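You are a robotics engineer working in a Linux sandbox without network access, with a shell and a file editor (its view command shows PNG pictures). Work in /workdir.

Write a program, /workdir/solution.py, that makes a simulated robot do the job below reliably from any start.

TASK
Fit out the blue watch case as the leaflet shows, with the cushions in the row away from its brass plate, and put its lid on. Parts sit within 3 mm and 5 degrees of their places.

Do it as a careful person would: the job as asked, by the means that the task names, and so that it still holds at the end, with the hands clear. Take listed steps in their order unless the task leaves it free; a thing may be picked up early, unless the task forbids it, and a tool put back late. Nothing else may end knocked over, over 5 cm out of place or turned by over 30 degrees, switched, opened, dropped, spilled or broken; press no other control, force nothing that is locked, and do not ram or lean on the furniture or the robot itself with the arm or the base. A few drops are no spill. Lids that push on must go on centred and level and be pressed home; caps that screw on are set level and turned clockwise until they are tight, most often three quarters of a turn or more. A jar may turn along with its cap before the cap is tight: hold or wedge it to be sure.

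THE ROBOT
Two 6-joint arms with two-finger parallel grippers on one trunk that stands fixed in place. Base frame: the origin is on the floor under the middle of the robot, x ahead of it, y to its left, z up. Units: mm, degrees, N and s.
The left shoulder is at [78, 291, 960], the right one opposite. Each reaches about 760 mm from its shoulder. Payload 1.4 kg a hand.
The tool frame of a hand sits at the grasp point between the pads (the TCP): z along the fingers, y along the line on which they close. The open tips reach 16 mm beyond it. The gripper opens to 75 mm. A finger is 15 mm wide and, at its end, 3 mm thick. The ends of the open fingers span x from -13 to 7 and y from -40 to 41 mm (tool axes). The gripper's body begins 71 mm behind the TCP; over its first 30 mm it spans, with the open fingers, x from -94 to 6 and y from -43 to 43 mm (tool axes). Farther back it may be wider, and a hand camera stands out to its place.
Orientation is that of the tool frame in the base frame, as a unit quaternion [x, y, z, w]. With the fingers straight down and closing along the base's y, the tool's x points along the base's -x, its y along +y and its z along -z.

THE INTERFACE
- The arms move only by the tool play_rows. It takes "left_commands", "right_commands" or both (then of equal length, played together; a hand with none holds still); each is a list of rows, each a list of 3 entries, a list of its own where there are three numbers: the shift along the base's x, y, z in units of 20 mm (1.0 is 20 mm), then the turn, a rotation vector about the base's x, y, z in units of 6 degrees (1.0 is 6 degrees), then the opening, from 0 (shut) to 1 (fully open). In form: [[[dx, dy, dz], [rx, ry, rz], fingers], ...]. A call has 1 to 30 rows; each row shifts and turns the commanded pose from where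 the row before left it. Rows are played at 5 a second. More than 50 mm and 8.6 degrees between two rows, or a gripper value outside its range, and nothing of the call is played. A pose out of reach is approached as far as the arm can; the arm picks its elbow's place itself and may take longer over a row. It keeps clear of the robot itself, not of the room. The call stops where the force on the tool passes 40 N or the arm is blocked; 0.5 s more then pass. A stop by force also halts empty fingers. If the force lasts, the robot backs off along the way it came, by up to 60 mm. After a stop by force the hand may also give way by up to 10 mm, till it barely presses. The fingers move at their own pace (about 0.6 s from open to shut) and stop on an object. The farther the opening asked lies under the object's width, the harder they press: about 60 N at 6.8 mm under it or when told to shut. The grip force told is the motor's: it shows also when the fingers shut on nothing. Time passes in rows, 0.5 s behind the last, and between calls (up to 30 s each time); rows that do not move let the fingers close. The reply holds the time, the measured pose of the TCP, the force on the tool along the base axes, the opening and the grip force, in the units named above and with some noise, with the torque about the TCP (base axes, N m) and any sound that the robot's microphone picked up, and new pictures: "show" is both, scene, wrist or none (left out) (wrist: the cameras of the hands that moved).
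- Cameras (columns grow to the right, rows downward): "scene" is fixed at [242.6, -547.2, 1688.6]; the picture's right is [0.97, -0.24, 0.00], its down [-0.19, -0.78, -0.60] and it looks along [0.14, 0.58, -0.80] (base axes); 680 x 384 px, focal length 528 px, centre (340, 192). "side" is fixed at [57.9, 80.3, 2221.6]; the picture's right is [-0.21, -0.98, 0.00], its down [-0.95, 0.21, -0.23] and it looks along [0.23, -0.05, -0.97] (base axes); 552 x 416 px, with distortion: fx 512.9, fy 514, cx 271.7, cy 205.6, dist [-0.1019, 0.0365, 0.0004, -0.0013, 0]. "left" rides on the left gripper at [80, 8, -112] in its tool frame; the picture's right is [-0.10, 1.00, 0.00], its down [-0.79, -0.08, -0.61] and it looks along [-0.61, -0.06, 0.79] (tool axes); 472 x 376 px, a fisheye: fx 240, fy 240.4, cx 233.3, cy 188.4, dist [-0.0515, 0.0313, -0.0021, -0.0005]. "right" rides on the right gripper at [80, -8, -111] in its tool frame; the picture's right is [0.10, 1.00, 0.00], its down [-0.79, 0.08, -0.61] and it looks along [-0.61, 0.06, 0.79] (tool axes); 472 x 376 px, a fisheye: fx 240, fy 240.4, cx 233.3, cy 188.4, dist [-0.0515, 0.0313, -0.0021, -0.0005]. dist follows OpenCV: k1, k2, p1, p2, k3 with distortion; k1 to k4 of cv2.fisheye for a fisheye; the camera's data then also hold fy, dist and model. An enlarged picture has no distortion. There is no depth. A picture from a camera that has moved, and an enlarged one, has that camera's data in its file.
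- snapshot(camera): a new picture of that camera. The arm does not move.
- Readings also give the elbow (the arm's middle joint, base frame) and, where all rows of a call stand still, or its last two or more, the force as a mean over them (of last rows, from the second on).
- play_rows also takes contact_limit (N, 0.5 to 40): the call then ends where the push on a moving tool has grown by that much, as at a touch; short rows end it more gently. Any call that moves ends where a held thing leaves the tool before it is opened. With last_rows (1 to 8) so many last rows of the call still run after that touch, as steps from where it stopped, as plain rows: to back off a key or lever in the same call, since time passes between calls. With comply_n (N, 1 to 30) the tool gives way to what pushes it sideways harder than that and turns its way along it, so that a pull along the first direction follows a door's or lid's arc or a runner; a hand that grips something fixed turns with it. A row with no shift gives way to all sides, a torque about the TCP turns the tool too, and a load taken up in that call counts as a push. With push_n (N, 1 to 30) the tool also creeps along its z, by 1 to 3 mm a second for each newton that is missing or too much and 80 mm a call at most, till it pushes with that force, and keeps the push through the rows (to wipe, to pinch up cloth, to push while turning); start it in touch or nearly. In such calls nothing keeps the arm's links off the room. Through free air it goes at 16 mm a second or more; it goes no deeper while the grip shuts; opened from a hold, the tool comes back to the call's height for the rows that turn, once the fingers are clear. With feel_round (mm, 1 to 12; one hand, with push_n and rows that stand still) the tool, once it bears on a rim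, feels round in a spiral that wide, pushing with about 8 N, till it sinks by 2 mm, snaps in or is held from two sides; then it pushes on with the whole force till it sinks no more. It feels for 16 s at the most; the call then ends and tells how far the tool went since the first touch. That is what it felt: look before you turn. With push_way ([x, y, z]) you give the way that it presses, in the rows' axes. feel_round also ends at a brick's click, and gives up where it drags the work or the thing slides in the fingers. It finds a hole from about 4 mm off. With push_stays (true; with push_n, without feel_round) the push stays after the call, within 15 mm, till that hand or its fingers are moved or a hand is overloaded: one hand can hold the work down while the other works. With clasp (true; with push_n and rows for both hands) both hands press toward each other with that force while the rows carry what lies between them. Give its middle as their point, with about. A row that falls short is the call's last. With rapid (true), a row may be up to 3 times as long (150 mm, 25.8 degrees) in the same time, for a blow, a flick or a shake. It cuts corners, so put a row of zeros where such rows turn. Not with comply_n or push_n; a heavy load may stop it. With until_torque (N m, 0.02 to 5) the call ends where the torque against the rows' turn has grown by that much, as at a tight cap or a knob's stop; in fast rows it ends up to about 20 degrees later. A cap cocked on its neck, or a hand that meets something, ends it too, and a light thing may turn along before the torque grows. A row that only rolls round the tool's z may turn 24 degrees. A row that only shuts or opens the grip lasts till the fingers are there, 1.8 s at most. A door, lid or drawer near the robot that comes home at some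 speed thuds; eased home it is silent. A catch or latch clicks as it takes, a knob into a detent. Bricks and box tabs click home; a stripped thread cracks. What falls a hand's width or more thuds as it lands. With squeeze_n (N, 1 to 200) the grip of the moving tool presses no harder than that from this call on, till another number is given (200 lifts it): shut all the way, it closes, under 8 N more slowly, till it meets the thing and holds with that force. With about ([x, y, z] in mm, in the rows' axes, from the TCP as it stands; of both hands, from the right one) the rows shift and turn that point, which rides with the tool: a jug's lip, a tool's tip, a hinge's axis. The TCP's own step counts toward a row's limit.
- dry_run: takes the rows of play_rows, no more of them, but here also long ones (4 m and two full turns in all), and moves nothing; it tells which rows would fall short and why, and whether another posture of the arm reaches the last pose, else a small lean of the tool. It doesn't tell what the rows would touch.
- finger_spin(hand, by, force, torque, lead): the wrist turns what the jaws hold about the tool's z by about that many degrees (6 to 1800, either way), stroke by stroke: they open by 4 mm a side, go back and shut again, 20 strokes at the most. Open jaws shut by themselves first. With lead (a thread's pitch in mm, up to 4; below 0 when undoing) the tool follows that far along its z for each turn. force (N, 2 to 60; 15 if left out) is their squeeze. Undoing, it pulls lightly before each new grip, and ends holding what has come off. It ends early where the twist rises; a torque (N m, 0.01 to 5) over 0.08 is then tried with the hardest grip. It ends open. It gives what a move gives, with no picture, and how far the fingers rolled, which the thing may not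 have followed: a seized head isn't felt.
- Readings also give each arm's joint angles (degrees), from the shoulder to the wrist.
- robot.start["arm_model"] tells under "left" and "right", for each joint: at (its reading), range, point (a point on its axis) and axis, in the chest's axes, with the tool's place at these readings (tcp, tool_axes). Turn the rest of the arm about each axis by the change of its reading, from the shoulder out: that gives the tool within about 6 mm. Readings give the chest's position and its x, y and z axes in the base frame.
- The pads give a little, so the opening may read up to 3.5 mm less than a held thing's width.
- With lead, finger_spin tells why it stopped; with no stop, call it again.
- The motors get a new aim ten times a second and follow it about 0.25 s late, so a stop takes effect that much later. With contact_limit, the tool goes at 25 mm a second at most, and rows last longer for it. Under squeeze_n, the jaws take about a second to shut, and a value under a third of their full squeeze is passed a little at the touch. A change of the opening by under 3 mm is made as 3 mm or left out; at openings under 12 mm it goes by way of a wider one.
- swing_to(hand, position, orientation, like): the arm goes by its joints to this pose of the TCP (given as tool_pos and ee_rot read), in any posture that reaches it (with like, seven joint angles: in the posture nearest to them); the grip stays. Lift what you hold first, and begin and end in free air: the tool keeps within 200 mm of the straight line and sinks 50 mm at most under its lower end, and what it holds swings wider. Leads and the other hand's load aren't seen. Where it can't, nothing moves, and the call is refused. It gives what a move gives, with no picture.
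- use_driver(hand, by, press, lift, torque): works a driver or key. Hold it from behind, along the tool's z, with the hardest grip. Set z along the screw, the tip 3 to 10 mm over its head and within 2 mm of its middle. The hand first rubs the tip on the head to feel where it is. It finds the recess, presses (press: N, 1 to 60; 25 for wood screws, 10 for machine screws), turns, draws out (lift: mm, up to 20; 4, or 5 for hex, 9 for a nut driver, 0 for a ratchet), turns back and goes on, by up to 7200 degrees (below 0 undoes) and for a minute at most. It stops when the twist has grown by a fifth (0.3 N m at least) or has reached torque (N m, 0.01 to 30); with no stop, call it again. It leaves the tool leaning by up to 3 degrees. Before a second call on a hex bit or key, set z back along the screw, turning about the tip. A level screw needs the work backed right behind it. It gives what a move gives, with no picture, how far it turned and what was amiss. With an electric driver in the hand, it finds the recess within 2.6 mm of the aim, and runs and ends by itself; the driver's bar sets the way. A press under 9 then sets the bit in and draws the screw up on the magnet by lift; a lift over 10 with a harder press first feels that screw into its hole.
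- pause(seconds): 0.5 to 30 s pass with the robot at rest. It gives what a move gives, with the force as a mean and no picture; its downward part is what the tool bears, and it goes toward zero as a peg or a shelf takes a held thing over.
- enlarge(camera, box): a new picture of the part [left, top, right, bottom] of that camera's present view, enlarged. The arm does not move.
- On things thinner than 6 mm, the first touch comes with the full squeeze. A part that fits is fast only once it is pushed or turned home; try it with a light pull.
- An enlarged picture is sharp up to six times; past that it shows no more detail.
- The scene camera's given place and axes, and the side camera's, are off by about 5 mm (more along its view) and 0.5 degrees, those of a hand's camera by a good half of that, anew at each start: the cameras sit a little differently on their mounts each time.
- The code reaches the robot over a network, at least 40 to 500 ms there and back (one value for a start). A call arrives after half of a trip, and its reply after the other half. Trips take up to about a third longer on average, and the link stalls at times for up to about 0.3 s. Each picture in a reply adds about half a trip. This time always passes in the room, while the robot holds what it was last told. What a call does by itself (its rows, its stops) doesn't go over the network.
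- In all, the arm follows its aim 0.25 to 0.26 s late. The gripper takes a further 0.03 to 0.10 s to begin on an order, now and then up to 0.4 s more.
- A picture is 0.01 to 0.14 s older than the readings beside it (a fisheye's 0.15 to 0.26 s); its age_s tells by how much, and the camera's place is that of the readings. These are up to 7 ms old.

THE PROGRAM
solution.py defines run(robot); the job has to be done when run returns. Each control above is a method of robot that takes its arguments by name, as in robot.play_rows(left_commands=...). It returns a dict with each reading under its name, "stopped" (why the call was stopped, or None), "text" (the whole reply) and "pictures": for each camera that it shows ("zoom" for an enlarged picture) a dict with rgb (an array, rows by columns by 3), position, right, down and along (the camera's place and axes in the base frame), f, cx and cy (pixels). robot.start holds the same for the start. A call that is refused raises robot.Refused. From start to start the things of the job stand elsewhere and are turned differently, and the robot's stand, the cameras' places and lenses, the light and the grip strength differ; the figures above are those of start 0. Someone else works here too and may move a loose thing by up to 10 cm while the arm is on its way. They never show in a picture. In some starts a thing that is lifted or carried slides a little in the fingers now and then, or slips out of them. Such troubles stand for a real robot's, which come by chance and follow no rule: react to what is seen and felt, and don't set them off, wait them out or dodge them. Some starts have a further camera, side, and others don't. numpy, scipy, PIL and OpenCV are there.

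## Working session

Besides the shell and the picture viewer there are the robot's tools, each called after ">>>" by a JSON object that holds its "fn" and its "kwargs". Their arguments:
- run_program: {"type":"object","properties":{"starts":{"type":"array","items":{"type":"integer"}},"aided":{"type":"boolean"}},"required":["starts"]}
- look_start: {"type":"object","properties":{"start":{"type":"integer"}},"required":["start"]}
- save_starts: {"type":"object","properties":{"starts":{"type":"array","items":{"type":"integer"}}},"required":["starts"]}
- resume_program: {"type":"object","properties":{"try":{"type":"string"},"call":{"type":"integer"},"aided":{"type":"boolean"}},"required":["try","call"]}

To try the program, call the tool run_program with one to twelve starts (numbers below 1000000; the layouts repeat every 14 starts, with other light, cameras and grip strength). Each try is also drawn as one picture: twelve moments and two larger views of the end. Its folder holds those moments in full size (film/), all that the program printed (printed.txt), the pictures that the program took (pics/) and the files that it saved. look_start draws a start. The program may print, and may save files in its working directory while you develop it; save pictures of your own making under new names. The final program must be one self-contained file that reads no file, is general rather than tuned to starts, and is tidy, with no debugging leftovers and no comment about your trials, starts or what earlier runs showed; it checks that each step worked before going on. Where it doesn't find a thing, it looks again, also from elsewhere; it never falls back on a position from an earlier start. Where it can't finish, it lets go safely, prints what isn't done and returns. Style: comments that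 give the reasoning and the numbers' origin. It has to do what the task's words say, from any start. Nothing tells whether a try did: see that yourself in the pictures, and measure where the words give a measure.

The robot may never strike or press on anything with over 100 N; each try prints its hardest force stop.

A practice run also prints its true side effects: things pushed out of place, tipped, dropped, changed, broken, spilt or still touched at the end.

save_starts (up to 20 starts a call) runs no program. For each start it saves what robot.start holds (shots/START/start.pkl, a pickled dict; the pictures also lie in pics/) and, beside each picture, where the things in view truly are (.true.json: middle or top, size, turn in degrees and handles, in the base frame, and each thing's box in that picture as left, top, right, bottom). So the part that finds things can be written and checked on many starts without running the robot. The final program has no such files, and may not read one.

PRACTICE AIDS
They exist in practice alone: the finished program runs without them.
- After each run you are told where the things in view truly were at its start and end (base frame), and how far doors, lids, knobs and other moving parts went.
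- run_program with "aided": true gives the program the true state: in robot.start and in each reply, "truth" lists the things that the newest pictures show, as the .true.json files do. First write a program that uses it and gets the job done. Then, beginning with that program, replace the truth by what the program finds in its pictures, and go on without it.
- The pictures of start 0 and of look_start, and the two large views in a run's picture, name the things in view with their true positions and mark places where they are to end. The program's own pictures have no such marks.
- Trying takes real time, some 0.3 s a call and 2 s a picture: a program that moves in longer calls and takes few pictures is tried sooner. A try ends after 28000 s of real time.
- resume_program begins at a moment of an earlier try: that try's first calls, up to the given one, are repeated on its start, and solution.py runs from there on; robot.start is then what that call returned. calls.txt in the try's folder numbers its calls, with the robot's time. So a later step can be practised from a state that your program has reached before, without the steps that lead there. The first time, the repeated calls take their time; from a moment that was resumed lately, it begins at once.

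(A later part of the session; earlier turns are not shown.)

```bash
cd /workdir && cat src/plan.py
```

```text
from fall import *
# ------------------------------------------------------------------------------------------------
# Planning: which hand takes a thing how, and where it puts it
# ------------------------------------------------------------------------------------------------

# The leaflet's steps, in the case's axes: the brass plate is on the side of -y.
CELLS = (-90, -30, 30, 90)
SEATS = ([('long divider', pose([0, 0, FLOOR]))]
         + [('short divider', pose([x, 0, FLOOR], yaw=90)) for x in (-PITCH, 0, PITCH)]
         + [('cushion', pose([x, 30, FLOOR])) for x in CELLS]
         + [('roll', pose([CELLS[0] + x, -30, FLOOR])) for x in (-18.6, 18.6, 0)]
         + [('pad', pose([CELLS[1], -30, FLOOR])), ('coffer', pose([CELLS[3], -30, FLOOR])),
            ('lid', pose([0, 0, SHELL]))])

# These come down tilted toward the dividers, which give way and are lower than the liner: mm on their 55.
DIPS = {'roll': (0, 9), 'pad': (-9, 9), 'coffer': (-9, 9)}

HIGH = 2.5          # a hold of this cost serves to take a part out of the case again
ROUGH = 3           # a hold of this cost only serves to fetch a thing from the end of the arm's reach
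# Where the fingertips go on each kind: x, y, z, the headings, the width between the pads, a cost. The
# jaws close across the heading and turn a thing square if that is askew. At heading 0 the camera
# is on the side of -x. Each hold also serves after the turns that leave the thing alike.
HOLDS = {
    'long divider': [(x, 0, z, (0,), 4, abs(x + 22) / 50) for x, z in
                     ((-90, 9), (-75, 9), (-45, 13.5), (-20, 9), (15, 9), (45, 13.5), (75, 9))],
    'short divider': [(x, 0, 13.5, (0,), 4, abs(x - 30) / 80) for x in (-42, -26, 30, 42)],
    'cushion': [(0, 0, 27, (90,), 44, 0), (0, 0, 27, (0,), 54.5, 0.5), (0, 0, 33, (90,), 44, HIGH),
                (0, 0, 36, (90,), 44, HIGH), (0, 0, 26, (68, 112), 54, ROUGH), (0, 0, 26, both(22), 60, ROUGH)],
    'roll': [(0, 0, 26, (90,), 18, 0), (0, 0, 26, (0,), 55, 0.5), (0, 0, 34, (0,), 55, HIGH),
             (0, 0, 25, (68, 112), 25, ROUGH)],
    'pad': [(0, 0, 27, (0,), 55, 0), (0, 0, 34, (0,), 55, HIGH)],
    'coffer': [(0, 0, 20, (0,), 55, 0)],
    'lid': [(x, 0, 42, (0,), 16, abs(x) / 10) for x in (-10, 0, 10)]
           + [(x, 0, 40, (-22, 0, 22), 22, ROUGH) for x in both(22)],
    'case': [(x, y, 20, (0,), 8.5, abs(x) / 90) for x in CELLS for y in both(62.2)]
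            + [(x, y, 20, (90,), 8.5, 1) for x in both(122.2) for y in both(30)],
}
LEANS = (-10, 0, 10, 20, 28, 35, 42, 48, 54, 60, 66)
# A fallen part is taken from any side: the height aimed at, the heading, the width, how far the tips stop short.
ANYHOW = {'cushion': [(21, 90, 44, (0, 9)), (21, 0, 54.5, (0, 9))], 'pad': [(20, 0, 55, (0, 9))],
          'roll': [(20, 90, 18, (0, 9)), (20, 0, 55, (0,))], 'coffer': [(15, 0, 55, (0, 6)), (33, 0, 12.8, (0,))]}
# A divider that lies flat is taken by its edges, at these x.
EDGEWISE = {'long divider': (-80, -30, 30, 80), 'short divider': (-45, -20, 20, 45)}
TIP = 16.0          # from the TCP to the fingertips
DROP = 24.0         # a part let go this far above its seat is still 4 mm deep between the dividers
HOVER = 45.0        # a hand looks from this far above where it grips or lets go

# The leaflet leans back behind the case; this is the room that it may take, with y away from the robot.
LEAFLET = Shape(Solid(prism([(95, 0), (300, 0), (300, 250), (220, 250)], both(170)) @ rot([0, 0, -90]), 'paper'))


def alike(kind):
    """The turns after which a kind looks the same."""
    return [pose(yaw=yaw) for yaw in range(0, 360, SYMMETRY.get(kind, 180))]


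class Grips:
    """All ways to hold a kind: the jaws' poses in its axes, their widths and costs."""

    def __init__(self, kind):
        rows = [(pose([x, y, z], hand_axes(heading, lean)), width, lean, cost)
                for x, y, z, headings, width, cost in HOLDS[kind] for heading in headings for lean in LEANS]
        # The grips for fallen parts get an endless lean, which rules them out for the others.
        rows += [(pose(z * UP, hand_axes(heading, lean)) @ pose(-short * UP), width, np.inf, 1 + short / 8 + (z > 30))
                 for z, heading, width, shorts in ANYHOW.get(kind, ()) for short in shorts for lean in range(0, 360, 10)]
        rows += [(pose([x, 0, 13.85], rot([side, 0, 0])) @ pose(UP * (0.8 + abs(lean) / 10), hand_axes(0, lean)), 27.7, np.inf, 1)
                 for x in EDGEWISE.get(kind, ()) for side in both(90) for lean in range(-15, 61, 15)]
        rows = [(turn @ tips @ pose(-TIP * UP), *rest) for turn in alike(kind) for tips, *rest in rows]
        self.local, self.width, lean, self.hold = map(np.array, zip(*rows))
        self.opening = np.minimum(self.width + np.where(self.hold == HIGH, 10, 16), 75.0)
        self.rough = self.hold == ROUGH
        self.cost = self.hold + ((lean - 12) / 22) ** 2     # a little lean shows both the thing and its place best
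        self.seat_cost = np.where(self.rough, np.inf, self.cost)
        if kind in SMALL:       # with much lean the camera looks along the cell's top, and can't judge how far off it is
            self.seat_cost += (np.maximum(lean - 22, 0) / 12) ** 2
        if kind in ('cushion', 'roll'):     # they have play along the case's x, so the jaws must centre them that way
            self.seat_cost[abs(self.local[:, 0, 1]) < 0.5] = np.inf


GRIPS = {kind: Grips(kind) for kind in HOLDS}


def release(width):
    """The opening at which the jaws let go; under 12 mm they would first open wider."""
    return np.maximum(width + 7, 16)


def hand_parts(gap):
    """Points on the hand in the tool's axes. Those on its body and camera lie 6 mm outside them."""
    stations = np.vstack([np.linspace(*FINGER[:2], 9), np.linspace(*FINGER[1:], 7)[1:]])
    fingers = [[(x, side * (gap / 2 + y), z) for z, x0, x1, y0, y1 in stations for x in (x0, x1) for y in (y0, y1)]
               for side in both(1)]
    body = corners((-100, -60, -20, 16), (-62, -31, 0, 31, 62), (-58, -105))
    camera = corners((62, 80, 98), (-26, -9, 9, 26), (-94, -112, -130))
    return *fingers, body, camera


def hand_points(gap):
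    return np.vstack(hand_parts(gap))


def outline(shape):
    """Points every 10 mm round a shape's footprint, a little above its foot."""
    low, high = shape.low, shape.high
    xs, ys = (np.linspace(low[k], high[k], int((high[k] - low[k]) / 10) + 2) for k in (0, 1))
    return np.array(corners(xs, ys[[0, -1]], (8, 20)) + corners(xs[[0, -1]], ys, (8, 20)))


def clearance(points, obstacles, enough=12.0):
    """The least distance of each set of points from the obstacles, as far as it is under enough."""
    flat = points.reshape(-1, 3)
    least = np.full(len(flat), enough)
    for shape, T in obstacles:
        local = apply(inv(T), flat)
        near = np.flatnonzero(((local > shape.low - enough) & (local < shape.high + enough)).all(1))
        for solid in shape.solids if len(near) else ():
            distance = (local[near] @ solid.planes[:, :3].T + solid.planes[:, 3]).max(1)
            least[near] = np.minimum(least[near], distance)
    return least.reshape(points.shape[:-1]).min(-1)


def reach_cost(hand, jaws, rise=HOVER, least=3):
    """Nothing with 35 mm to spare. A nearly stretched arm swings, and has no room for corrections."""
    spare = np.minimum(hand.spare(jaws), hand.spare(raised(jaws, rise)))
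    return np.where(spare > least, (np.maximum(35 - spare, 0) / 12) ** 2, np.inf)


def entry_cost(hand, kind, case, goal, grips, rise=55, least=3):
    """The reach cost of a seat with each grip, for a part that is level or tilted as it comes down."""
    goals = [goal]
    if kind in DIPS:
        goals.append(nudged(goal, np.r_[0, 0, 0, np.cross(UP, np.degrees(np.r_[DIPS[kind], 0] / 55))]))
    return np.max([reach_cost(hand, (case @ T)[..., None, :, :] @ grips, rise, least) for T in goals], 0)


def slant_cost(jaws):
    """The fingers should point down, and close along a level line."""
    tilt, roll = np.degrees(np.arccos(-0.9999 * jaws[..., 2, 2])), np.degrees(np.arcsin(0.9999 * jaws[..., 2, 1]))
    return np.where(tilt < max(LEANS) + 1, (tilt / 35) ** 2 + (roll / 20) ** 2, np.inf)


def hold_costs(thing):
    grips = GRIPS[thing.kind]
    return grips.hold + slant_cost(thing.T @ grips.local) if thing.fallen else grips.cost


class Move:
    """One carry: a hand holds a thing by a grip, and takes it to a goal (in the case's axes for a seat)."""

    def __init__(self, cost, hand, thing, grip, goal, seat=None):
        grips = GRIPS[thing.kind]
        self.cost, self.hand, self.thing, self.goal, self.seat = cost, hand, thing, goal, seat
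        self.local, self.width, self.opening = grips.local[grip], grips.width[grip], grips.opening[grip]
        self.rough, self.origin, self.attempts = grips.rough[grip], (thing.parent, thing.local), 0
        self.then = None        # the other hand's move, if that takes the thing over at the goal


def cheapest(moves):
    return min(moves, key=lambda move: move.cost)


class Planner:
    def __init__(self, world, case):
        self.world, self.case = world, case
        self.leaflet = (LEAFLET, case.T @ pose(yaw=0 if case.T[0, 1] > 0 else 180))
        # The table is known to be there wherever things stood at first, and between them.
        feet = np.vstack([apply(thing.T, outline(thing.shape))[:, :2] for thing in world.known()])
        self.table, self.bounds = ConvexHull(feet).equations, (feet.min(0), feet.max(0))
        self.doubts = {(hand, kind): np.zeros(len(GRIPS[kind].cost)) for hand in world.hands for kind in GRIPS}

    def doubt(self, move):
        """A grip that has failed costs more from now on, and so do those near it."""
        apart = [norm(twist_to(move.local, local)) for local in GRIPS[move.thing.kind].local]
        self.doubts[move.hand, move.thing.kind] += 1.5 * np.exp(-np.square(apart) / 200)

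    def obstacles(self, without=()):
        return [(thing.shape, thing.T) for thing in self.world.known() if thing not in without] + [self.leaflet]

    def on_table(self, points, over=0.0):
        return (points[..., :2] @ self.table[:, :2].T + self.table[:, 2]).max((-1, -2)) < over

    @staticmethod
    def room(jaws, gaps, obstacles):
        """The hand's clearance from the table and the obstacles, at each pose and opening."""
        least = np.zeros(len(jaws))
        for gap in set(gaps):
            points = apply(jaws[gaps == gap], hand_points(gap))
            least[gaps == gap] = np.minimum(clearance(points, obstacles), points[..., 2].min(1) - TABLE_Z)
        return least

    def table_cost(self, hand, kind, T, obstacles, usable=True):
        """For each grip, the cost of taking or leaving a thing that rests at T."""
        grips = GRIPS[kind]
        jaws = T[..., None, :, :] @ grips.local
        cost = np.broadcast_to(np.where(usable, self.doubts[hand, kind], np.inf), jaws.shape[:-2]).copy()
        cost[np.isfinite(cost)] += reach_cost(hand, jaws[np.isfinite(cost)])
        open_to = np.broadcast_to(grips.opening, cost.shape)
        maybe = np.isfinite(cost)
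        room = self.room(jaws[maybe], open_to[maybe], obstacles)
        cost[maybe] += np.where(room > 1.5, np.maximum(6 - room, 0), np.inf)
        return cost

    def drop(self, thing, goal, local, width):
        """How far above a seat the hand must let go, for its fingers to stay off the walls and the other parts."""
        heights = np.arange(0.0, 30)
        jaws = (self.case.T @ pose(np.outer(heights, UP)) @ goal)[:, None] @ local
        gaps = np.broadcast_to(release(width), jaws.shape[:2])
        room = self.room(jaws.reshape(-1, 4, 4), gaps.ravel(), self.obstacles([thing])).reshape(gaps.shape)
        return np.where(room[-1] > 0.5, ((room <= 0.5) * (heights + 1)[:, None]).max(0), np.inf)

    def seat_costs(self, thing, seat):
        """The seat's poses that look alike, and for each hand the cost of each of them with each grip."""
        grips = GRIPS[thing.kind]
        goals = np.array([SEATS[seat][1] @ turn for turn in alike(thing.kind)])
        costs = {}
        for hand in self.world.hands:
            costs[hand] = entry_cost(hand, thing.kind, self.case.T, goals, grips.local) + grips.seat_cost
            for goal, cost in zip(goals, costs[hand]):
                maybe = np.isfinite(cost)
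                if maybe.any():
                    drop = self.drop(thing, goal, grips.local[maybe], grips.width[maybe])
                    cost[maybe] += np.where(drop < (DROP if thing.kind in SMALL else 4), drop / 8, np.inf)
        return goals, costs

    def take_costs(self, thing, without=()):
        obstacles = self.obstacles(without)
        return {hand: self.table_cost(hand, thing.kind, thing.T, obstacles) for hand in self.world.hands}

    def to_seat(self, things, seat):
        """The best first move that brings one of these things to a seat, directly or by way of a free spot."""
        goals, seating = self.seat_costs(things[0], seat)
        taking = {thing: self.take_costs(thing) for thing in things}
        moves = []
        for thing in things:
            for hand, cost in taking[thing].items():
                total = seating[hand] + cost
                goal, grip = np.unravel_index(total.argmin(), total.shape)
                moves.append(Move(total.min(), hand, thing, grip, goals[goal], seat))
        least = min(cost.min() for cost in seating.values())
        if cheapest(moves).cost > least + (30 if 'divider' in things[0].kind else 3):      # a divider topples easily
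            grips = GRIPS[things[0].kind]
            moves += self.to_spot(min(things, key=lambda thing: np.min([*taking[thing].values()] + grips.cost)), seat)
        return cheapest(moves)

    def stops(self, thing, seat):
        """Free spots for a thing on its way to a seat, and what it costs to go by each."""
        seating = {hand: cost.min(0) for hand, cost in self.seat_costs(thing, seat)[1].items()}
        least = np.min([*seating.values()])
        spots, obstacles = self.free_spots(thing), self.obstacles([thing])
        onward = np.min([self.table_cost(hand, thing.kind, spots, obstacles, cost < least + 3) + cost
                         for hand, cost in seating.items()], (0, 2))
        # Where no spot will do at once, one that is nearer to the robot is a step forward.
        return spots, np.minimum(onward, 15 + spots[:, 0, 3] / 20) + norm(spots[:, :3, 3] - thing.T[:3, 3]) / 400 + 2

    def to_spot(self, thing, seat):
        """For each hand, the best move of a thing to a free spot from which it is easy to seat."""
        (spots, onward), obstacles, moves = self.stops(thing, seat), self.obstacles([thing]), []
        for hand, first in self.take_costs(thing).items():
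            first = first + GRIPS[thing.kind].cost
            total = (self.table_cost(hand, thing.kind, spots, obstacles, first < first.min() + 4) + first) / 2 + onward[:, None]
            spot, grip = np.unravel_index(total.argmin(), total.shape)
            moves.append(Move(total.min(), hand, thing, grip, spots[spot]))
        return moves

    def rescue(self, thing, seat):
        """The best move that stands a fallen thing on a free spot, or takes a divider straight to its seat."""
        grips, hands, obstacles = GRIPS[thing.kind], self.world.hands, self.obstacles([thing])
        spots, onward = self.stops(thing, seat)
        spots, onward, slant = spots[:150], onward[:150, None], slant_cost(grips.local)
        taking = {hand: cost + hold_costs(thing) for hand, cost in self.take_costs(thing).items()}
        leaving = {hand: self.table_cost(hand, thing.kind, spots, obstacles, np.isfinite(slant)) + slant + grips.hold + onward
                   for hand in hands}
        goals, seating = self.seat_costs(thing, seat)
        seating = {hand: cost + (-4 if 'divider' in thing.kind else np.inf) for hand, cost in seating.items()}
        ending = {hand: np.minimum(seating[hand].min(0), leaving[hand].min(0)) for hand in hands}

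        def last_move(cost, hand, grip):
            at_seat, at_spot = seating[hand][:, grip], leaving[hand][:, grip]
            spot = spots[at_spot.argmin()]
            move = Move(cost, hand, thing, grip, *((goals[at_seat.argmin()], seat) if at_seat.min() < at_spot.min() else [spot]))
            move.origin = None, spot
            return move

        totals = {hand: taking[hand] + ending[hand] for hand in hands}
        moves = [last_move(total.min(), hand, total.argmin()) for hand, total in totals.items()]
        # What one hand can't turn far enough, it holds out to the other.
        for giver, taker in itertools.permutations(hands) if cheapest(moves).cost > 25 else ():
            cost, first, then, meeting = self.meeting(thing, giver, taker, taking[giver], ending[taker])
            moves.append(Move(cost + 10, giver, thing, first, meeting))
            moves[-1].then = last_move(cost, taker, then)
        return cheapest(moves)

    def meeting(self, thing, giver, taker, *costs):
        """The cost, the two grips and the pose for passing a thing on, between the arms and well above the table."""
        grips, rng = GRIPS[thing.kind], self.world.rng
        axes = rot(rng.normal(0, 35, (4000, 3)) * [1, 1, 0]) @ rot(np.outer(rng.uniform(0, 360, 4000), UP))
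        poses = pose(rng.uniform([300, -80, 890], [480, 80, 950], (4000, 3)), axes)
        chosen, holding = [np.argsort(cost)[:24] for cost in costs], []
        for hand, cost, some in zip((giver, taker), costs, chosen):
            jaws = poses[:, None] @ grips.local[some]
            own_side = apply(jaws, WRIST)[..., 1] * np.sign(PIVOT[hand.kind][1]) > 90
            total = np.where(own_side & (jaws[..., 2, 2] < 0.1), cost[some] + 3 * (1 + jaws[..., 2, 2]) ** 2, np.inf)
            total[np.isfinite(total)] += reach_cost(hand, jaws[np.isfinite(total)])
            holding.append(total)
        total = holding[0][:, :, None] + holding[1][:, None]
        hands = [[(Shape(*[Solid(part, 'black', False) for part in hand_parts(grips.opening[grip])]), grips.local[grip])
                  for grip in some] for some in chosen]
        points = [np.array([apply(T, shape.points) for shape, T in each]) for each in hands]
        room = np.minimum([clearance(points[1], [hand]) for hand in hands[0]],
                          np.transpose([clearance(points[0], [hand]) for hand in hands[1]]))
        total += np.where(room > 4, (12 - room) / 2, np.inf)
        where, first, then = np.unravel_index(total.argmin(), total.shape)
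        return total.min(), chosen[0][first], chosen[1][then], poses[where]

    def make_room(self, thing, others):
        """Moves that take away the one of the other parts that is most in the way of the best grip on a thing."""
        grips = GRIPS[thing.kind]
        cost = np.min([*self.take_costs(thing, others).values()], 0) + hold_costs(thing)
        points = apply(thing.T @ grips.local[cost.argmin()], hand_points(grips.opening[cost.argmin()]))
        rooms = [clearance(points, [(other.shape, other.T)]) for other in others]
        if np.isinf(cost.min()) or min(rooms, default=np.inf) > 6:
            return []
        other = others[np.argmin(rooms)]
        return self.to_spot(other, [kind for kind, _ in SEATS].index(other.kind))

    def free_spots(self, thing):
        """Level poses on the table, anywhere and close by, with 15 mm of room round the thing."""
        rng = self.world.rng
        places = np.vstack([rng.uniform(*self.bounds, (3000, 2)), rng.normal(thing.T[:2, 3], 60, (1000, 2))])
        yaws = np.r_[rng.uniform(0, 360, 3000), rng.normal(yaw_of(thing.T), 30, 1000)]
        spots = rng.permutation(pose(np.c_[places, np.full(4000, TABLE_Z)], yaw=yaws))
        spots = spots[self.on_table(apply(spots, 0.6 * thing.shape.points))]
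        room = clearance(apply(spots, outline(thing.shape)), self.obstacles([thing]), 15)
        return spots[room >= room.max()][:400]

    def case_cost(self, poses, seats):
        """How awkward the remaining seats are to reach, for each pose of the case."""
        total = np.zeros(len(poses))
        for seat in seats:
            kind, place = SEATS[seat]
            grips, costs = GRIPS[kind], []
            racked = [thing for thing in self.world.known() if thing.kind == kind and thing.parent not in (None, self.case)]
            for hand in self.world.hands:
                cost = grips.seat_cost
                if racked:      # a divider goes in as it was taken from the holder
                    cost = cost + self.table_cost(hand, kind, racked[0].T, self.obstacles())
                usable = np.flatnonzero(cost < 12)
                for turn in alike(kind) if racked else alike(kind)[:1]:
                    each = entry_cost(hand, kind, poses, place @ turn, grips.local[usable]) + cost[usable]
                    costs.append(each.min(1, initial=np.inf))
            total += np.minimum(np.min(costs, 0), 60 if seat == seats[0] else 15)
        return total

    def case_room(self):
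        return clearance(apply(self.case.T, outline(self.case.shape)), self.obstacles(self.world.family(self.case)))

    def shift_case(self, seats):
        """The best slide of the case for the remaining seats; its cost is what it gains, with a minus sign."""
        case, rng = self.case, self.world.rng
        others, rim = self.obstacles(self.world.family(case)), outline(case.shape)
        twists = rng.normal(size=(3000, 6)) * [1, 1, 0, 0, 0, 0.3] * rng.choice([15, 40, 90], (3000, 1))
        keep_off = min(self.case_room(), 8)
        for share in (1, 0.75, 0.5, 0.25):
            points = apply(nudged(case.T, share * twists), rim)
            twists = twists[self.on_table(points, 10) & (clearance(points, others) >= (11 if share == 1 else keep_off - 1))]
        twists = np.vstack([np.zeros(6), twists[:200]])
        poses = nudged(case.T, twists)
        cost = self.case_cost(poses, seats) + (norm(twists[:, :3]) + 3 * abs(twists[:, 5])) / 40
        cost[0] += 10 * (keep_off < 1)      # it touches something, and would push that along
        moves = []
        for index in np.argsort(cost)[:10]:
            for hand in self.world.hands:
                total = (self.table_cost(hand, 'case', case.T, self.obstacles())
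                         + self.table_cost(hand, 'case', poses[index], others) + GRIPS['case'].cost)
                moves.append(Move(cost[index] - cost[0] + total.min() / 3, hand, case, total.argmin(), poses[index]))
        return cheapest(moves)
```

```bash
cd /workdir && cat src/fall.py src/find.py
```

```text
from find import *
# ------------------------------------------------------------------------------------------------
# Finding a thing that has fallen. It may lie anyhow, on the table or on the other things, and
# one picture leaves open how; so several are searched together.
# ------------------------------------------------------------------------------------------------


def laid_down(shape, T):
    """The nearest pose in which a shape lies on the table with one of its six sides."""
    k = abs(T[2, :3]).argmax()
    axis = np.cross(T[:3, k] * np.sign(T[2, k]), UP)
    T = nudged(T, np.r_[0, 0, 0, unit(axis) * np.degrees(np.arcsin(norm(axis)))])
    return raised(T, TABLE_Z - apply(T, shape.points)[:, 2].min())


def lies_flat(shape, T, within=2.5):
    return norm(twist_to(T, laid_down(shape, T))) < within


def leeway(shape, T, shift, turn):
    """Spreads for a loose thing: along the table if it lies flat on that, else in all ways."""
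    return level(shift, turn) if lies_flat(shape, T) else np.repeat([shift, turn], 3)


def overturns(shape, axis=(1, 0, 0)):
    """No turn, and one, two and three quarter turns about a shape's middle."""
    return pose(np.tile(shape.centre, (4, 1)), rot(np.outer([0, 90, 180, 270], axis))) @ pose(-shape.centre)


class Clue:
    """What one picture says of a missing thing: where its colours show and nothing else explains them."""

    def __init__(self, world, colours, shape):
        self.picture = picture = colours.picture
        self.eye = picture.camera[:3, 3]
        rays = picture.rays(np.stack(np.meshgrid(*map(np.arange, picture.size)), 2).reshape(-1, 2))
        depth, _, paint, _ = cast(self.eye, rays, world.bodies(picture.hand))
        self.behind = (self.eye + rays * depth[:, None]).reshape(picture.rgb.shape)
        self.depth, paint = depth.reshape(colours.free.shape), paint.reshape(colours.free.shape)
        explained = np.max([maximum_filter(paint == p, 5) * colours.likeness(p) for p in np.unique(paint)]
                           + [(paint == 0) * colours.likeness(PAINTS.index('wood'))], 0)
        self.gain = np.zeros((len(PAINTS),) + paint.shape, np.float32)
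        for p in {solid.paint for solid in shape.solids}:
            like = colours.likeness(p)
            self.gain[p] = (like - np.maximum(explained, 0.6 - like)) * colours.free

    def cover(self, X, normals, paints):
        """For sets of surface points: about 1 where they hide as many such pixels as the thing does on average."""
        uv, inside = self.picture.pixels(X)
        u, v = np.moveaxis(np.rint(uv).astype(int) * inside[..., None], 2, 0)
        nearer = (self.eye[2] - TABLE_Z) / (self.eye[2] - X[..., 2])
        area = 4 * np.maximum(dot(normals, unit(self.eye - X)), 0) * nearer ** 2
        return np.mean(area * inside * (norm(X - self.eye) < self.depth[v, u] + 2) * self.gain[paints, v, u], 1)

    def spots(self, paint, near):
        """The points behind the plainest patches of that paint, each with its weight."""
        gain = np.maximum(self.gain[paint], 0) * np.exp(-0.5 * (norm(self.behind - near) / 200) ** 2)
        gain = cv2.GaussianBlur(gain, (0, 0), 8)
        peaks = np.argwhere((gain == maximum_filter(gain, 41)) & (gain > 0.02))
        return [(gain[v, u], self.behind[v, u], self.eye) for v, u in peaks]


class Search:
    """Tries many poses. A good one rests on something, and agrees with the clues of all the pictures."""

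    def __init__(self, world, shots, thing):
        self.world, self.thing, self.shots = world, thing, shots
        self.clues = [Clue(world, colours, thing.shape) for colours in shots]
        self.points, self.normals, self.paints = thing.shape.skin(250, world.rng)
        down = unit(np.dstack([PLAN, np.full(PLAN.shape[:2], -1e5)])).reshape(-1, 3)
        self.ground = (1e5 + cast(1e5 * UP, down, world.known())[0] * down[:, 2]).reshape(PLAN.shape[:2])

    def ground_under(self, X):
        cells = np.clip(np.rint((X[..., :2] - PLAN[0, 0]) / CELL).astype(int), 0, np.array(self.ground.shape) - 1)
        return self.ground[cells[..., 0], cells[..., 1]]

    def merit(self, poses):
        X, normals = apply(poses, self.points), self.normals @ np.swapaxes(poses[:, :3, :3], 1, 2)
        above = X[..., 2] - self.ground_under(X)
        floating, sunk = np.maximum(above.min(1) - 3, 0), np.clip(-above - 1, 0, 8).mean(1)
        return np.mean([clue.cover(X, normals, self.paints) for clue in self.clues], 0) - floating / 50 - sunk / 5

    def spots(self):
        """The three likeliest places, each with the eye that it was seen from."""
        spots, kept = [s for clue in self.clues for s in clue.spots(self.paints[0], self.thing.last_seen[:3, 3])], []
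        for _, spot, eye in sorted(spots, key=lambda each: -each[0]):
            if all(norm(spot - other) > 50 for other, _ in kept):
                kept.append((spot, eye))
        return kept[:3]

    def poses(self, spot, eye):
        """The best poses before a spot: many are drawn, and the best of them climb by ever smaller steps."""
        rng, shape = self.world.rng, self.thing.shape
        middles = spot + np.outer(rng.uniform(0, 70, 3000), unit(eye - spot))
        middles += rng.normal(0, norm(shape.high - shape.low) / 8, (3000, 3)) * [1, 1, 0]
        tilts = rng.normal(size=(3000, 3)) * [1, 1, 0] * rng.choice([10, 30, 90], (3000, 1))
        poses, from_middle = pose(middles, rot(tilts) @ rot(np.outer(rng.uniform(0, 360, 3000), UP))), pose(-shape.centre)
        poses = poses[np.argsort(-self.merit(poses @ from_middle))[:28]]
        for step in np.geomspace(1, 0.15, 12):
            twists = rng.normal(size=(len(poses), 40, 6)) * rng.uniform(0, step, (len(poses), 40, 6))
            twists[:, 0] = 0
            trials = nudged(poses[:, None], twists * np.repeat([9, 35], 3))
            merits = self.merit(trials.reshape(-1, 4, 4) @ from_middle).reshape(trials.shape[:2])
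            best = np.argsort(-merits.max(1))[:-2]
            poses = trials[best, merits[best].argmax(1)]
        return poses[self.merit(poses @ from_middle) > 0.1] @ from_middle

    def fitted(self, T):
        """That pose fitted to the edges, with the share of them that fit, if at least two pictures show it."""
        world, thing, before = self.world, self.thing, self.world.save()
        for spread in (3, 2, 1.5):
            # With only the table under it, a thing that is nearly flat lies flat.
            if lies_flat(thing.shape, T, 12) and np.mean(self.ground_under(apply(T, self.points)) > TABLE_Z + 2) < 0.1:
                T = laid_down(thing.shape, T)
            world.set(thing, T, None, leeway(thing.shape, T, spread, 2 * spread))
            pictures = [colours.picture for colours in self.shots if colours.shown([thing]) > 0.4]
            for picture in pictures:
                world.fit(picture, [thing])
                world.loosen(thing, leeway(thing.shape, T, 0.5, 0.5))       # each picture's own error
            T = thing.T
        matches = np.array([world.match(picture, [thing]) for picture in pictures]).reshape(-1, 2)
        world.restore(before)
        return T, np.average(matches[:, 0], weights=matches[:, 1]) if (matches[:, 1] > 12).sum() > 1 else 0.0

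    def worth(self, fit):
        """Edges count most, then colours. In doubt, a thing is upright, and flat on the table."""
        T, share = fit
        return share + self.merit(T[None])[0] / 2 + 0.03 * T[2, 2] + 0.08 * lies_flat(self.thing.shape, T)


def find_fallen(world, shots, thing):
    """Enter a lost thing at the pose that fits these pictures best, if any fits."""
    before, shape, starts = world.save(), thing.shape, []
    if thing.local is not None:
        starts.append(thing.T)
        world.forget(thing)
    search = Search(world, shots, thing)
    starts += [T @ turn for spot in search.spots() for T in search.poses(*spot) for turn in overturns(shape)[::2]]
    fits = [search.fitted(T) for T in starts]
    fits += [search.fitted(laid_down(shape, T)) for T, share in fits if share > FOUND and not lies_flat(shape, T)]
    T, share = max(fits, key=search.worth, default=(None, 0))
    dbg('search', thing.kind, len(shots), len(fits), share, *(() if T is None else (apply(T, shape.centre), T[2, :3] * 10)))
    world.restore(before)
    if share > (FOUND + SURE) / 2:
        if thing.kind == 'cushion':     # it looks alike on four of its sides
            T = max(T @ overturns(shape, [0, 1, 0]), key=lambda T: T[2, 2])
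        world.set(thing, T, None, leeway(shape, T, 2, 4))
        thing.sightings = 1
from world import *
# ------------------------------------------------------------------------------------------------
# Finding a thing whose place is unknown: colour proposes places, the edges decide
# ------------------------------------------------------------------------------------------------

CELL = 3.0      # mm, of the plan view
PLAN = np.stack(np.meshgrid(np.arange(150, 960, CELL), np.arange(-560, 720, CELL), indexing='ij'), 2)
SYMMETRY = {'pad': 90, 'coffer': 90, 'holder': 360}     # the others look alike after half a turn
SMALL = ('cushion', 'roll', 'pad', 'coffer')
FOUND, SURE = 0.65, 0.8     # shares of fitting edges; a wrong pose mostly gives under 0.5


def on_plan(picture, image, height):
    """An image laid out on the level plane at that height above the table."""
    uv, inside = picture.pixels(np.dstack([PLAN, np.full(PLAN.shape[:2], TABLE_Z + height)]))
    return sample(image, uv), inside


class Colours:
    """A picture's colours, balanced on the cutting mat, and which of its pixels show the hand."""

    def __init__(self, picture):
        self.picture, hand = picture, picture.hand
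        uv = np.stack(np.meshgrid(*map(np.arange, picture.size // 2)), 2) * 2.0
        owner = cast(picture.camera[:3, 3], picture.rays(uv.reshape(-1, 2)), hand.fingers + [hand.palm])[1]
        self.free = cv2.resize((owner < 0).reshape(uv.shape[:2]).astype(np.float32), tuple(picture.size))
        smooth = cv2.GaussianBlur(picture.rgb, (0, 0), 0.7)
        seen, inside = on_plan(picture, np.dstack([smooth, self.free]), 0)
        table = seen[inside & (seen[..., 3] > 0.5) & (PLAN[..., 0] > 280) & (PLAN[..., 0] < 700), :3]
        mat = np.array(COLOURS['mat'], float)
        for _ in range(8):      # the commonest colour near the mat's
            weight = np.exp(-0.5 * norm((features(table) - features(mat)) / [0.25, 0.12, 0.06]) ** 2)
            mat = (weight @ table + mat) / (weight.sum() + 1)
        self.features = features(smooth * (COLOURS['mat'] / mat))
        ground = sum(np.exp(-0.5 * norm((self.features - features(COLOURS[paint])) / spread) ** 2)
                     for paint, spread in (('mat', [0.3, 0.06, 0.04]), ('wood', [0.3, 0.12, 0.08])))
        seen, inside = on_plan(picture, np.dstack([ground, self.free]), 0)
        self.ground = (inside & (seen > [0.4, 0.5]).all(2)).astype(np.float32)

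    def likeness(self, paint, seen=None):
        """From 0 to 1: could the pixels show that paint, in shade or light, in glare or blurred with the mat?"""
        seen = self.features if seen is None else seen
        top = np.array(COLOURS[PAINTS[paint]], float)
        misses = [norm((seen - look) / np.r_[0.25, [0.07 + 0.2 * norm(look[1:])] * 2])
                  for look in features([0.46 * top, 0.7 * top, top, top + 50, 0.6 * top + 35])]
        return np.exp(-0.5 * np.min(misses, 0) ** 2).astype(np.float32)

    def shown(self, family):
        """The share of these things that lies in the picture and is not behind the hand."""
        spread = np.array(corners(*[(0.1, 0.3, 0.5, 0.7, 0.9)] * 3))
        points = [apply(thing.T, thing.shape.low + spread * (thing.shape.high - thing.shape.low)) for thing in family]
        uv, inside = self.picture.pixels(np.array(points))
        return np.mean(sample(self.free, uv) * inside)

    def agreement(self, world, family):
        """How well the pixels that these things should cover have their colours."""
        picture, bodies = self.picture, world.bodies(self.picture.hand)
        uv = picture.pixels(np.vstack([apply(thing.T, thing.shape.points) for thing in family]))[0]
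        uv = world.rng.uniform(*np.clip([uv.min(0), uv.max(0)], 0, picture.size - 1), (500, 2))
        _, owner, paint, _ = cast(picture.camera[:3, 3], picture.rays(uv), bodies)
        own = np.isin(owner, [bodies.index(thing) for thing in family])
        seen = sample(self.features, uv[None])[0]
        return sum(self.likeness(p, seen[own & (paint == p)]).sum() for p in set(paint[own])) / (own.sum() + 1)

    def plate_side(self, world, case):
        """A vector toward the side of the case that shows the brass plate, or away from a side that is plain blue."""
        eye, found = self.picture.camera[:3, 3], np.zeros(3)
        for side in both(1):
            points = apply(case.T, corners((-14, 0, 14), (side * 67.5,), (13, 16, 19)))
            rays, outward = unit(points - eye), side * case.T[:3, 1]
            uv, inside = self.picture.pixels(points)
            shown = inside & (rays @ outward < -0.25)
            shown &= cast(eye, rays, world.bodies(self.picture.hand))[0] > norm(points - eye) - 2
            brass, blue = (self.likeness(PAINTS.index(paint), sample(self.features, uv[None])[0]) for paint in ('brass', 'blue'))
            found += outward * np.mean(shown * (brass - blue / 2))
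        return found


def proposals(colours, family, turns):
    """Likely places (x, y, yaw) of a family that now stands at the origin, by its colours from above."""
    points = np.vstack([apply(thing.T, thing.shape.points) for thing in family])
    half = int(norm(points[:, :2]).max() / CELL) + 6
    grid = np.stack(np.meshgrid(*[np.arange(-3 * half - 1, 3 * half + 2) * CELL / 3] * 2, indexing='ij'), 2)
    eye = UP * 20000
    spots = np.dstack([grid, np.full(grid.shape[:2], TABLE_Z + 20)]).reshape(-1, 3)
    paints = cast(eye, unit(spots - eye), family)[2].reshape(grid.shape[:2])
    window = maximum_filter(paints > 0, 29)
    contrast, filled = np.zeros((2, len(turns)) + PLAN.shape[:2], np.float32)

    def matched(plan, kernel, yaw):
        turned = cv2.warpAffine(kernel, cv2.getRotationMatrix2D((3 * half + 1,) * 2, yaw, 1), kernel.shape)
        coarse = cv2.resize(turned, (2 * half + 1,) * 2, interpolation=cv2.INTER_AREA) * 9
        return cv2.filter2D(plan, -1, coarse, borderType=cv2.BORDER_CONSTANT)

    for paint in np.unique(paints[paints > 0]):
        # A painted solid is seen with its sides, so it is looked for somewhat under its top.
        highest = max((apply(thing.T, solid.points)[:, 2] for thing in family for solid in thing.shape.solids
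                       if solid.paint == paint), key=np.max)
        plan, inside = on_plan(colours.picture, np.dstack([colours.likeness(paint), colours.free]),
                               0.7 * highest.max() + 0.3 * highest.min() - TABLE_Z)
        plan = np.where(inside & (plan[..., 1] > 0.5), plan[..., 0], 0.2)     # what is hidden may be either
        painted = paints == paint
        around = window & ~maximum_filter(painted, 9)
        for k, yaw in enumerate(turns):
            filled[k] += matched(plan, painted / np.count_nonzero(paints), yaw)
            if PAINTS[paint] != 'grey':     # which is too like the mat to stand out
                contrast[k] += matched(plan, painted / painted.sum() - around / around.sum(), yaw)
    score = contrast * filled ** 2
    best = score.max(0) * (cv2.blur(colours.ground, (2 * half + 15,) * 2) > 0.15)      # on the table only
    best *= norm(PLAN - colours.picture.camera[:2, 3]) < 480        # farther off, a cushion is under 20 pixels wide
    peaks = np.argwhere((best == maximum_filter(best, 11)) & (best > max(0.02, 0.15 * best.max())))
    return [(*PLAN[i, j], turns[score[:, i, j].argmax()]) for i, j in sorted(peaks, key=lambda at: -best[tuple(at)])]


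def level(shift, turn):
    """Spreads for a thing that rests on something level."""
    return np.array([shift, shift, 0.1, 0.1, 0.1, turn])


def find(world, colours, thing):
    """Look for a thing all over the picture, and enter it if it is there."""
    picture, period = colours.picture, SYMMETRY.get(thing.kind, 180)
    before = world.save()
    others = [other for other in world.known() if other.kind == thing.kind or thing.kind in SMALL and not other.parent]

    def vacant(place):
        """No other thing stands there."""
        places = [(apply(inv(other.T), np.r_[place[:2], TABLE_Z]), other.shape) for other in others]
        return all((abs(local[:2]) > np.maximum(shape.high[:2], 15)).any() for local, shape in places)

    # Of the turns that look alike, those nearest to the last one seen are tried: the case's two ends differ.
    first = 0 if thing.last_seen is None else yaw_of(thing.last_seen) - period / 2
    thing.local = pose(UP * TABLE_Z)
    family, small = world.family(thing), thing.kind in SMALL
    places = list(filter(vacant, proposals(colours, family, first + np.arange(0, period, 10))))
    best, state = FOUND, before
    for x, y, yaw in places[:8]:
        # The colours tell little about a small thing's turn, or which way round the holder stands.
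        for turn in range(0, period, 45 if small else 180):
            world.restore(before)
            world.set(thing, pose([x, y, TABLE_Z], yaw=yaw + turn), None, level(5, 12) if small else level(7, 4))
            world.tie(thing, picture)
            if colours.shown(family) < 0.7:
                continue
            world.fit(picture, family)
            share, count = world.match(picture, family)
            if (share > best and count > (15 if small else 50) and vacant(thing.T[:, 3])
                    and colours.agreement(world, family) > 0.35):
                best, state = share, world.save()
        if best > (FOUND if small else SURE):      # a big thing can half fit when it is laid across itself
            break
    world.restore(state)
    return state is not before
```

```bash
cd /workdir && cat src/arm.py src/fit.py
```

```text
from plan import *
# ------------------------------------------------------------------------------------------------
# Moving one arm. Goals are true poses of the jaws; the rows are differences of readings.
# ------------------------------------------------------------------------------------------------

FAST, SLOW, CREEP = 35.0, 8.0, 2.5      # mm a row; a degree counts like 5 mm
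SAFE_Z = TABLE_Z + 75                   # 20 mm above the highest thing, the lid's strap
TRAIL = np.array([0.13, 0.42, 0.22, 0.25, 0.2, 0.14])   # degrees by which friction holds each joint back


class Trouble(Exception):
    """A step didn't go as planned. The job then takes stock and plans anew."""


def reading(reply, side):
    return pose(reply[side + '_tool_pos'], Rotation.from_quat(reply[side + '_ee_rot']).as_matrix())


def over(jaws, height):
    """The jaws' pose drawn back upward, square to the line on which they close."""
    return pose(height * unit(UP - jaws[:3, 1] * jaws[2, 1])) @ jaws


def spaced(poses, pace):
    """Poses for the rows along a path. They start and end gently, or the soft arm would swing."""
    twists = np.array([twist_to(a, b) for a, b in zip(poses, poses[1:])])
    efforts = np.maximum(norm(twists[:, :3]), 5 * norm(twists[:, 3:])) / pace + 1e-9
    ends = np.cumsum(efforts)
    rows = np.arange(1.0, np.ceil(ends[-1] + min(2, ends[-1])) + 1)
    speeds = np.minimum(np.minimum(rows, rows[::-1]), 3)
    marks = np.cumsum(speeds) / speeds.sum() * ends[-1]
    which = np.minimum(np.searchsorted(ends, marks), len(ends) - 1)
    return nudged(poses[which], twists[which] * (1 - (ends[which] - marks) / efforts[which])[:, None])


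class Arm:
    def __init__(self, robot, world, hand):
        self.robot, self.world, self.hand, self.side = robot, world, hand, hand.kind
        self.opening = 75.0
        self.aim = hand.read        # what the arm would read if nothing held it back
        self.trail = np.zeros(6)
        self.felt = np.zeros(3)     # the upward force on the tool, and the torques about x and y

    @property
    def load(self):
        return next((thing for thing in self.world.known() if thing.parent is self.hand), None)

    def jaws_for(self, T):
        """Where the jaws are when their load is at T."""
        return T @ inv(self.load.local) @ self.hand.jaws.local

    def take_in(self, reply):
        self.world.moved(self.hand, reading(reply, self.side))
        self.hand.set_gap(reply[self.side + '_finger_gap'])
        force = reply.get(self.side + '_mean force', reply[self.side + '_ft_force'])
        self.felt = np.r_[force[2], reply[self.side + '_torque'][:2]]

    def play(self, steps, **options):
        rows = [[(step[:3] / 20).tolist(), (step[3:] / 6).tolist(), self.opening / 75] for step in steps]
        for first in range(0, len(rows), 30):
            reply = self.robot.play_rows(**{self.side + '_commands': rows[first:first + 30]}, **options)
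            self.take_in(reply)
            if reply['stopped']:
                self.aim = self.hand.read
                raise Trouble(reply['stopped'])

    def follow(self, jaws, pace):
        """Go through these poses. The rows start from the reading, which mends the last move's error."""
        path = np.concatenate([[self.hand.read], self.hand.reading_for(np.array(jaws))])
        aims = np.concatenate([path[:1], spaced(path, pace)])
        steps = [twist_to(a, b) for a, b in zip(aims, aims[1:])] + [np.zeros(6)]
        # A joint that turns round stands still till its friction is taken up, so that much is added.
        steps[0] = steps[0] + self.turn_joints(5 * twist_to(*path[-2:]), path[-1])
        self.aim = path[-1]
        self.play(steps)

    def turn_joints(self, twist, read):
        """Keep track of how the joints trail. Gives the part of the twist that is lost in that."""
        joints, before = self.hand.effects(read)[:, 6:12], self.trail
        self.trail = np.clip(before + np.linalg.lstsq(joints, twist, rcond=None)[0], -TRAIL, TRAIL)
        return joints @ (self.trail - before)

    def inch(self, jaws):
        """A step of a few mm. Half of the last one's error is mended; the rest is mostly chance."""
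        start = nudged(self.aim, 0.55 * twist_to(self.aim, self.hand.read))
        step = twist_to(start, self.hand.reading_for(jaws))
        step[2] = min(step[2], 0)       # a step up would overshoot, and lift the part out again
        self.aim = nudged(start, step)
        self.turn_joints(step, self.aim)
        rows = int(np.ceil(max(norm(step[:3]), 2 * norm(step[3:]), 2) / 1.5))
        self.play([step / rows] * rows + [np.zeros(6)] * 3)     # still rows give a mean of the force

    def resistance(self, free):
        """How hard something bears from below (N). A push on a long part's end shows best as torque."""
        grown = self.felt - free
        return grown[0] + 8 * norm(grown[1:])

    def sway(self, twist):
        """Out by that twist, as far to the other side, and back."""
        self.play(np.outer([1] * 4 + [-1] * 8 + [1] * 4 + [0] * 3, twist / 4))

    def go(self, jaws, pace=SLOW):
        self.follow([jaws], pace)

    def rise(self, height, pace=SLOW):
        self.go(raised(self.hand.jaws.T, height), pace)

    def set_fingers(self, opening, squeeze=None):
        self.opening = min(opening, 75.0)
        self.play(np.zeros((2, 6)), **({'squeeze_n': squeeze} if squeeze else {}))

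    def settle(self):
        """Wait till the arm has stopped swinging; a picture is older than the readings beside it."""
        for _ in range(8):
            before, gap = self.hand.read, self.hand.gap
            self.take_in(self.robot.pause(seconds=0.5))
            if norm(twist_to(before, self.hand.read)[:3]) < 0.35 and abs(self.hand.gap - gap) < 1:
                break

    def picture(self):
        self.settle()
        data = self.robot.snapshot(camera=self.side)['pictures'][self.side]
        self.world.moved(self.hand, camera_pose(data) @ inv(self.hand.mount))
        return Picture(data, self.hand)

    def travel(self, goal, leaflet):
        """Up, across and down. The wrist's three joints each turn evenly, so none passes its end."""
        hand, pivot = self.hand, PIVOT[self.side]
        ends, share = np.array([hand.jaws.T, goal]), np.linspace(0, 1, 21)[:, None]
        wrists = apply(ends, WRIST)
        wrist = wrists[0] + share * (wrists[1] - wrists[0])
        out = unit((wrist - pivot) * [1, 1, 0])
        down = np.array([hand_axes(np.degrees(np.arctan2(y, x)), 0) for x, y, _ in out])
        angles = Rotation.from_matrix(np.swapaxes(down[[0, -1]], 1, 2) @ ends[:, :3, :3]).as_euler('YXZ')
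        axes = down @ Rotation.from_euler('YXZ', angles[0] + share * (angles[1] - angles[0])).as_matrix()
        path = pose(wrist - axes @ WRIST, axes)
        points = hand_points(self.opening)
        if self.load:
            points = np.vstack([points, apply(inv(hand.jaws.T) @ self.load.T, self.load.shape.points)])
        path[:, 2, 3] += np.maximum(SAFE_Z - apply(path, points)[..., 2].min(1), 0)
        for _ in range(20):     # draw the path in where it is out of reach or near the leaflet
            tight = (hand.spare(path) < 8) & (norm(apply(path, WRIST) - pivot) > 450)
            tight |= clearance(apply(path, points), [leaflet] if leaflet else []) < 10
            path[:, :3, 3] -= 6 * out * np.minimum(np.convolve(tight, [0.5, 1, 0.5], 'same'), 1)[:, None]
        self.follow([*path, goal], FAST)
        if norm(twist_to(hand.jaws.T, goal)[:3]) > 30:
            raise Trouble(f'the {self.side} arm fell short of its goal')
from arm import *
# ------------------------------------------------------------------------------------------------
# Fitting a held part into its seat
# ------------------------------------------------------------------------------------------------

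TOUCH = 2.3         # N; five times the noise, and less than it takes to pivot the long divider in the jaws
SWAY = 7.5          # mm; the soft wrist gives by about 5 before a part that rests on a rim begins to slide
AIMS = (0, 0, 1.3, -1.3, 0)     # mm beside a slot, for each attempt with one grip; its mouth catches within 1.5


class Fitting:
    """A part has half a millimetre of play, and the arm strays by as much. So the part comes down
    tilted and a little off to one side, till its low corner is between the walls. It slides over
    till that corner bears on them, and only then comes level. Each step is short and ends by feeling
    for resistance. A divider that has landed beside its slot is swayed across it; any part that
    still doesn't go on is lifted and aimed anew.

    A stage is the low corner's height, how far the part has slid toward it, and the share of the tilt.
    """

    def __init__(self, case, arm, goal, look):
        self.case, self.arm, self.thing, self.goal, self.look = case, arm, arm.load, goal, look
        kind = self.thing.kind
        self.slotted = 'divider' in kind
        # The low side; how much lower it is along x and y; the low corner's depth; the slide's start and end.
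        if self.slotted:    # the end near the camera goes first
            low = goal[:2, 0].round() * np.sign(self.thing.T[:3, 0] @ arm.hand.T[:3, 0])
            dips, self.depth, self.before, self.after = 18 * low, 23, 0, 2.5
        elif kind == 'lid':     # it goes round the liner, so the slide is reversed; this tilt spares the reach
            low = np.sign(apply(inv(case.T), PIVOT[arm.side]))[:2]
            dips, self.depth, self.before, self.after = (9, 7) * low, 30, 3.5, -4
        else:       # a cushion's round edges guide it in as it is; the outer rolls slide up to their walls
            dips, self.depth, self.before, self.after = np.array(DIPS.get(kind, (0, 0))), 27.5, -3, 2.5
            low = np.sign(dips + [goal[0, 3] - CELLS[0] if kind == 'roll' else 0, 0])
        self.low, self.across = np.r_[low, 0], np.cross(UP, np.r_[low, 0])
        self.foot = np.array(corners(*zip(self.thing.shape.low[:2], self.thing.shape.high[:2]), (0,)))
        size = np.ptp(apply(goal, self.foot), axis=0)[:2]
        self.tilt = np.degrees(np.cross(UP, np.r_[dips / size, 0]))
        self.corner, self.length = np.r_[low * size / 2, 0], size.max()
        self.offset = np.zeros(2)       # mm across a divider: of all of it, and of its high end alone
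        self.free = arm.felt

    def target(self, height, slid, tilted, sway=(0, 0)):
        aside, swung = self.offset + sway
        turn = UP * swung / self.length
        shift = self.low * slid + self.across * aside - np.cross(turn, self.corner)
        T = nudged(self.goal, np.r_[shift, self.tilt * tilted + np.degrees(turn)])
        return raised(T, height - apply(T, self.foot)[:, 2].min())

    def jaws(self, *stage):
        return self.arm.jaws_for(self.case.T @ self.target(*stage))

    def in_case(self, points):
        return apply(inv(self.case.T) @ self.thing.T, points)

    def heights(self):
        return self.in_case(self.foot)[:, 2]

    def pass_through(self, start, end, limit=TOUCH, sway=(SWAY, 0)):
        """Step from one stage to another. False as soon as something is in the way, and stays there."""
        way = norm(apply(self.target(*end), self.foot) - apply(self.target(*start), self.foot)).max()
        for stage in np.linspace(start, end, int(np.ceil(way / 3.2)) + 1)[1:]:
            self.arm.inch(self.jaws(*stage))
            dbg_step(self, stage)
            if self.arm.resistance(self.free) > limit and self.slotted and self.heights().max() > self.goal[2, 3] + 5:
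                self.arm.sway(twist_to(self.jaws(*stage), self.jaws(*stage, sway)))
                dbg_step(self, stage, 'sway')
            if self.arm.resistance(self.free) > limit:
                return False
        return True

    def dip(self):
        """Bring the low corner between the walls. False if it has landed on them."""
        # A divider overlaps the liner by only 2.8 mm, and a sinking arm drifts outward. So its end
        # is aimed farther over the liner, or it could come down inside it and beside the slot.
        outward = unit((self.thing.T[:3, 3] - PIVOT[self.arm.side]) * [1, 1, 0])
        over = self.before + self.slotted * (0.7 - self.case.T[:3, :3] @ self.low @ outward)
        hover, mouth, down = (RIM + 12, over, 1), (RIM - 3, over, 1), (self.depth, self.before, 1)
        self.arm.go(self.jaws(*hover))
        self.look()
        self.free = self.arm.felt
        passed = self.pass_through(hover, mouth) and self.pass_through(mouth, down)
        inside = self.heights().min() < (RIM + SHELL) / 2
        if inside and not passed and self.slotted:      # it stands on the shell, and is drawn off that
            self.pass_through(down, (self.depth, self.before - 3, 1), np.inf)
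        dbg('  dip', passed, self.heights().min(), self.offset, over)
        return passed or inside

    def level(self, drop):
        """Slide the low corner home and bring the others down beside it. Gives the last stage, if they are in."""
        home = (self.depth, self.after, 1)
        self.pass_through((self.depth, self.before, 1), home, np.inf)
        self.look(pushed=True)
        if self.slotted:    # the low end is in its slot, so any offset that it seems to have is the picture's
            self.offset[0] = (self.in_case(self.goal[:3, :3].T @ self.corner) - self.goal[:3, 3]) @ self.across
        self.arm.inch(self.jaws(*home))
        # A part is in once its high corner is well below what that could land on: for a divider
        # the shell, for the lid the liner, for the others a divider, whose top is at 33.7.
        if self.slotted:
            inside, last = SHELL - 4, (SHELL - 12, self.after, 0.35)
        elif self.thing.kind == 'lid':
            inside, last = (RIM + SHELL) / 2, (SHELL - 0.5, self.after, 0)
        else:
            inside, last = 31, (max(self.depth, FLOOR + min(drop(), DROP)), self.after, 0)
        passed = self.pass_through(home, last, TOUCH if self.slotted else 2.5 * TOUCH, (0, SWAY))
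        passed &= self.arm.resistance(self.free) < TOUCH
        dbg('  level', passed, self.heights().max(), self.offset, self.after)
        return last if passed or self.heights().max() < inside else None

    def sink(self, stage, drop):
        """Go down till the part stands, or till it is that far above its seat. False if it sticks."""
        bottom = self.goal[2, 3] + (drop or -5)
        self.pass_through(stage, (min(bottom, stage[0]), self.after / 3, 0), (3 if self.slotted else 2) * TOUCH)
        dbg('  sink', drop, self.arm.resistance(self.free), twist_to(self.goal, inv(self.case.T) @ self.thing.T))
        return self.heights().mean() < self.goal[2, 3] + drop + 5

    def enter(self, attempt, drop):
        """True once the part is in; if not, it is lifted clear again. drop() tells how high the fingers must stay."""
        self.offset = np.array([AIMS[attempt], -AIMS[attempt - 1]], float) * self.slotted
        stage = self.dip() and self.level(drop)
        if stage and self.sink(stage, min(drop(), DROP + 1)):
            return True
        self.arm.rise(RIM + 16 - self.heights().min())
        return False
```

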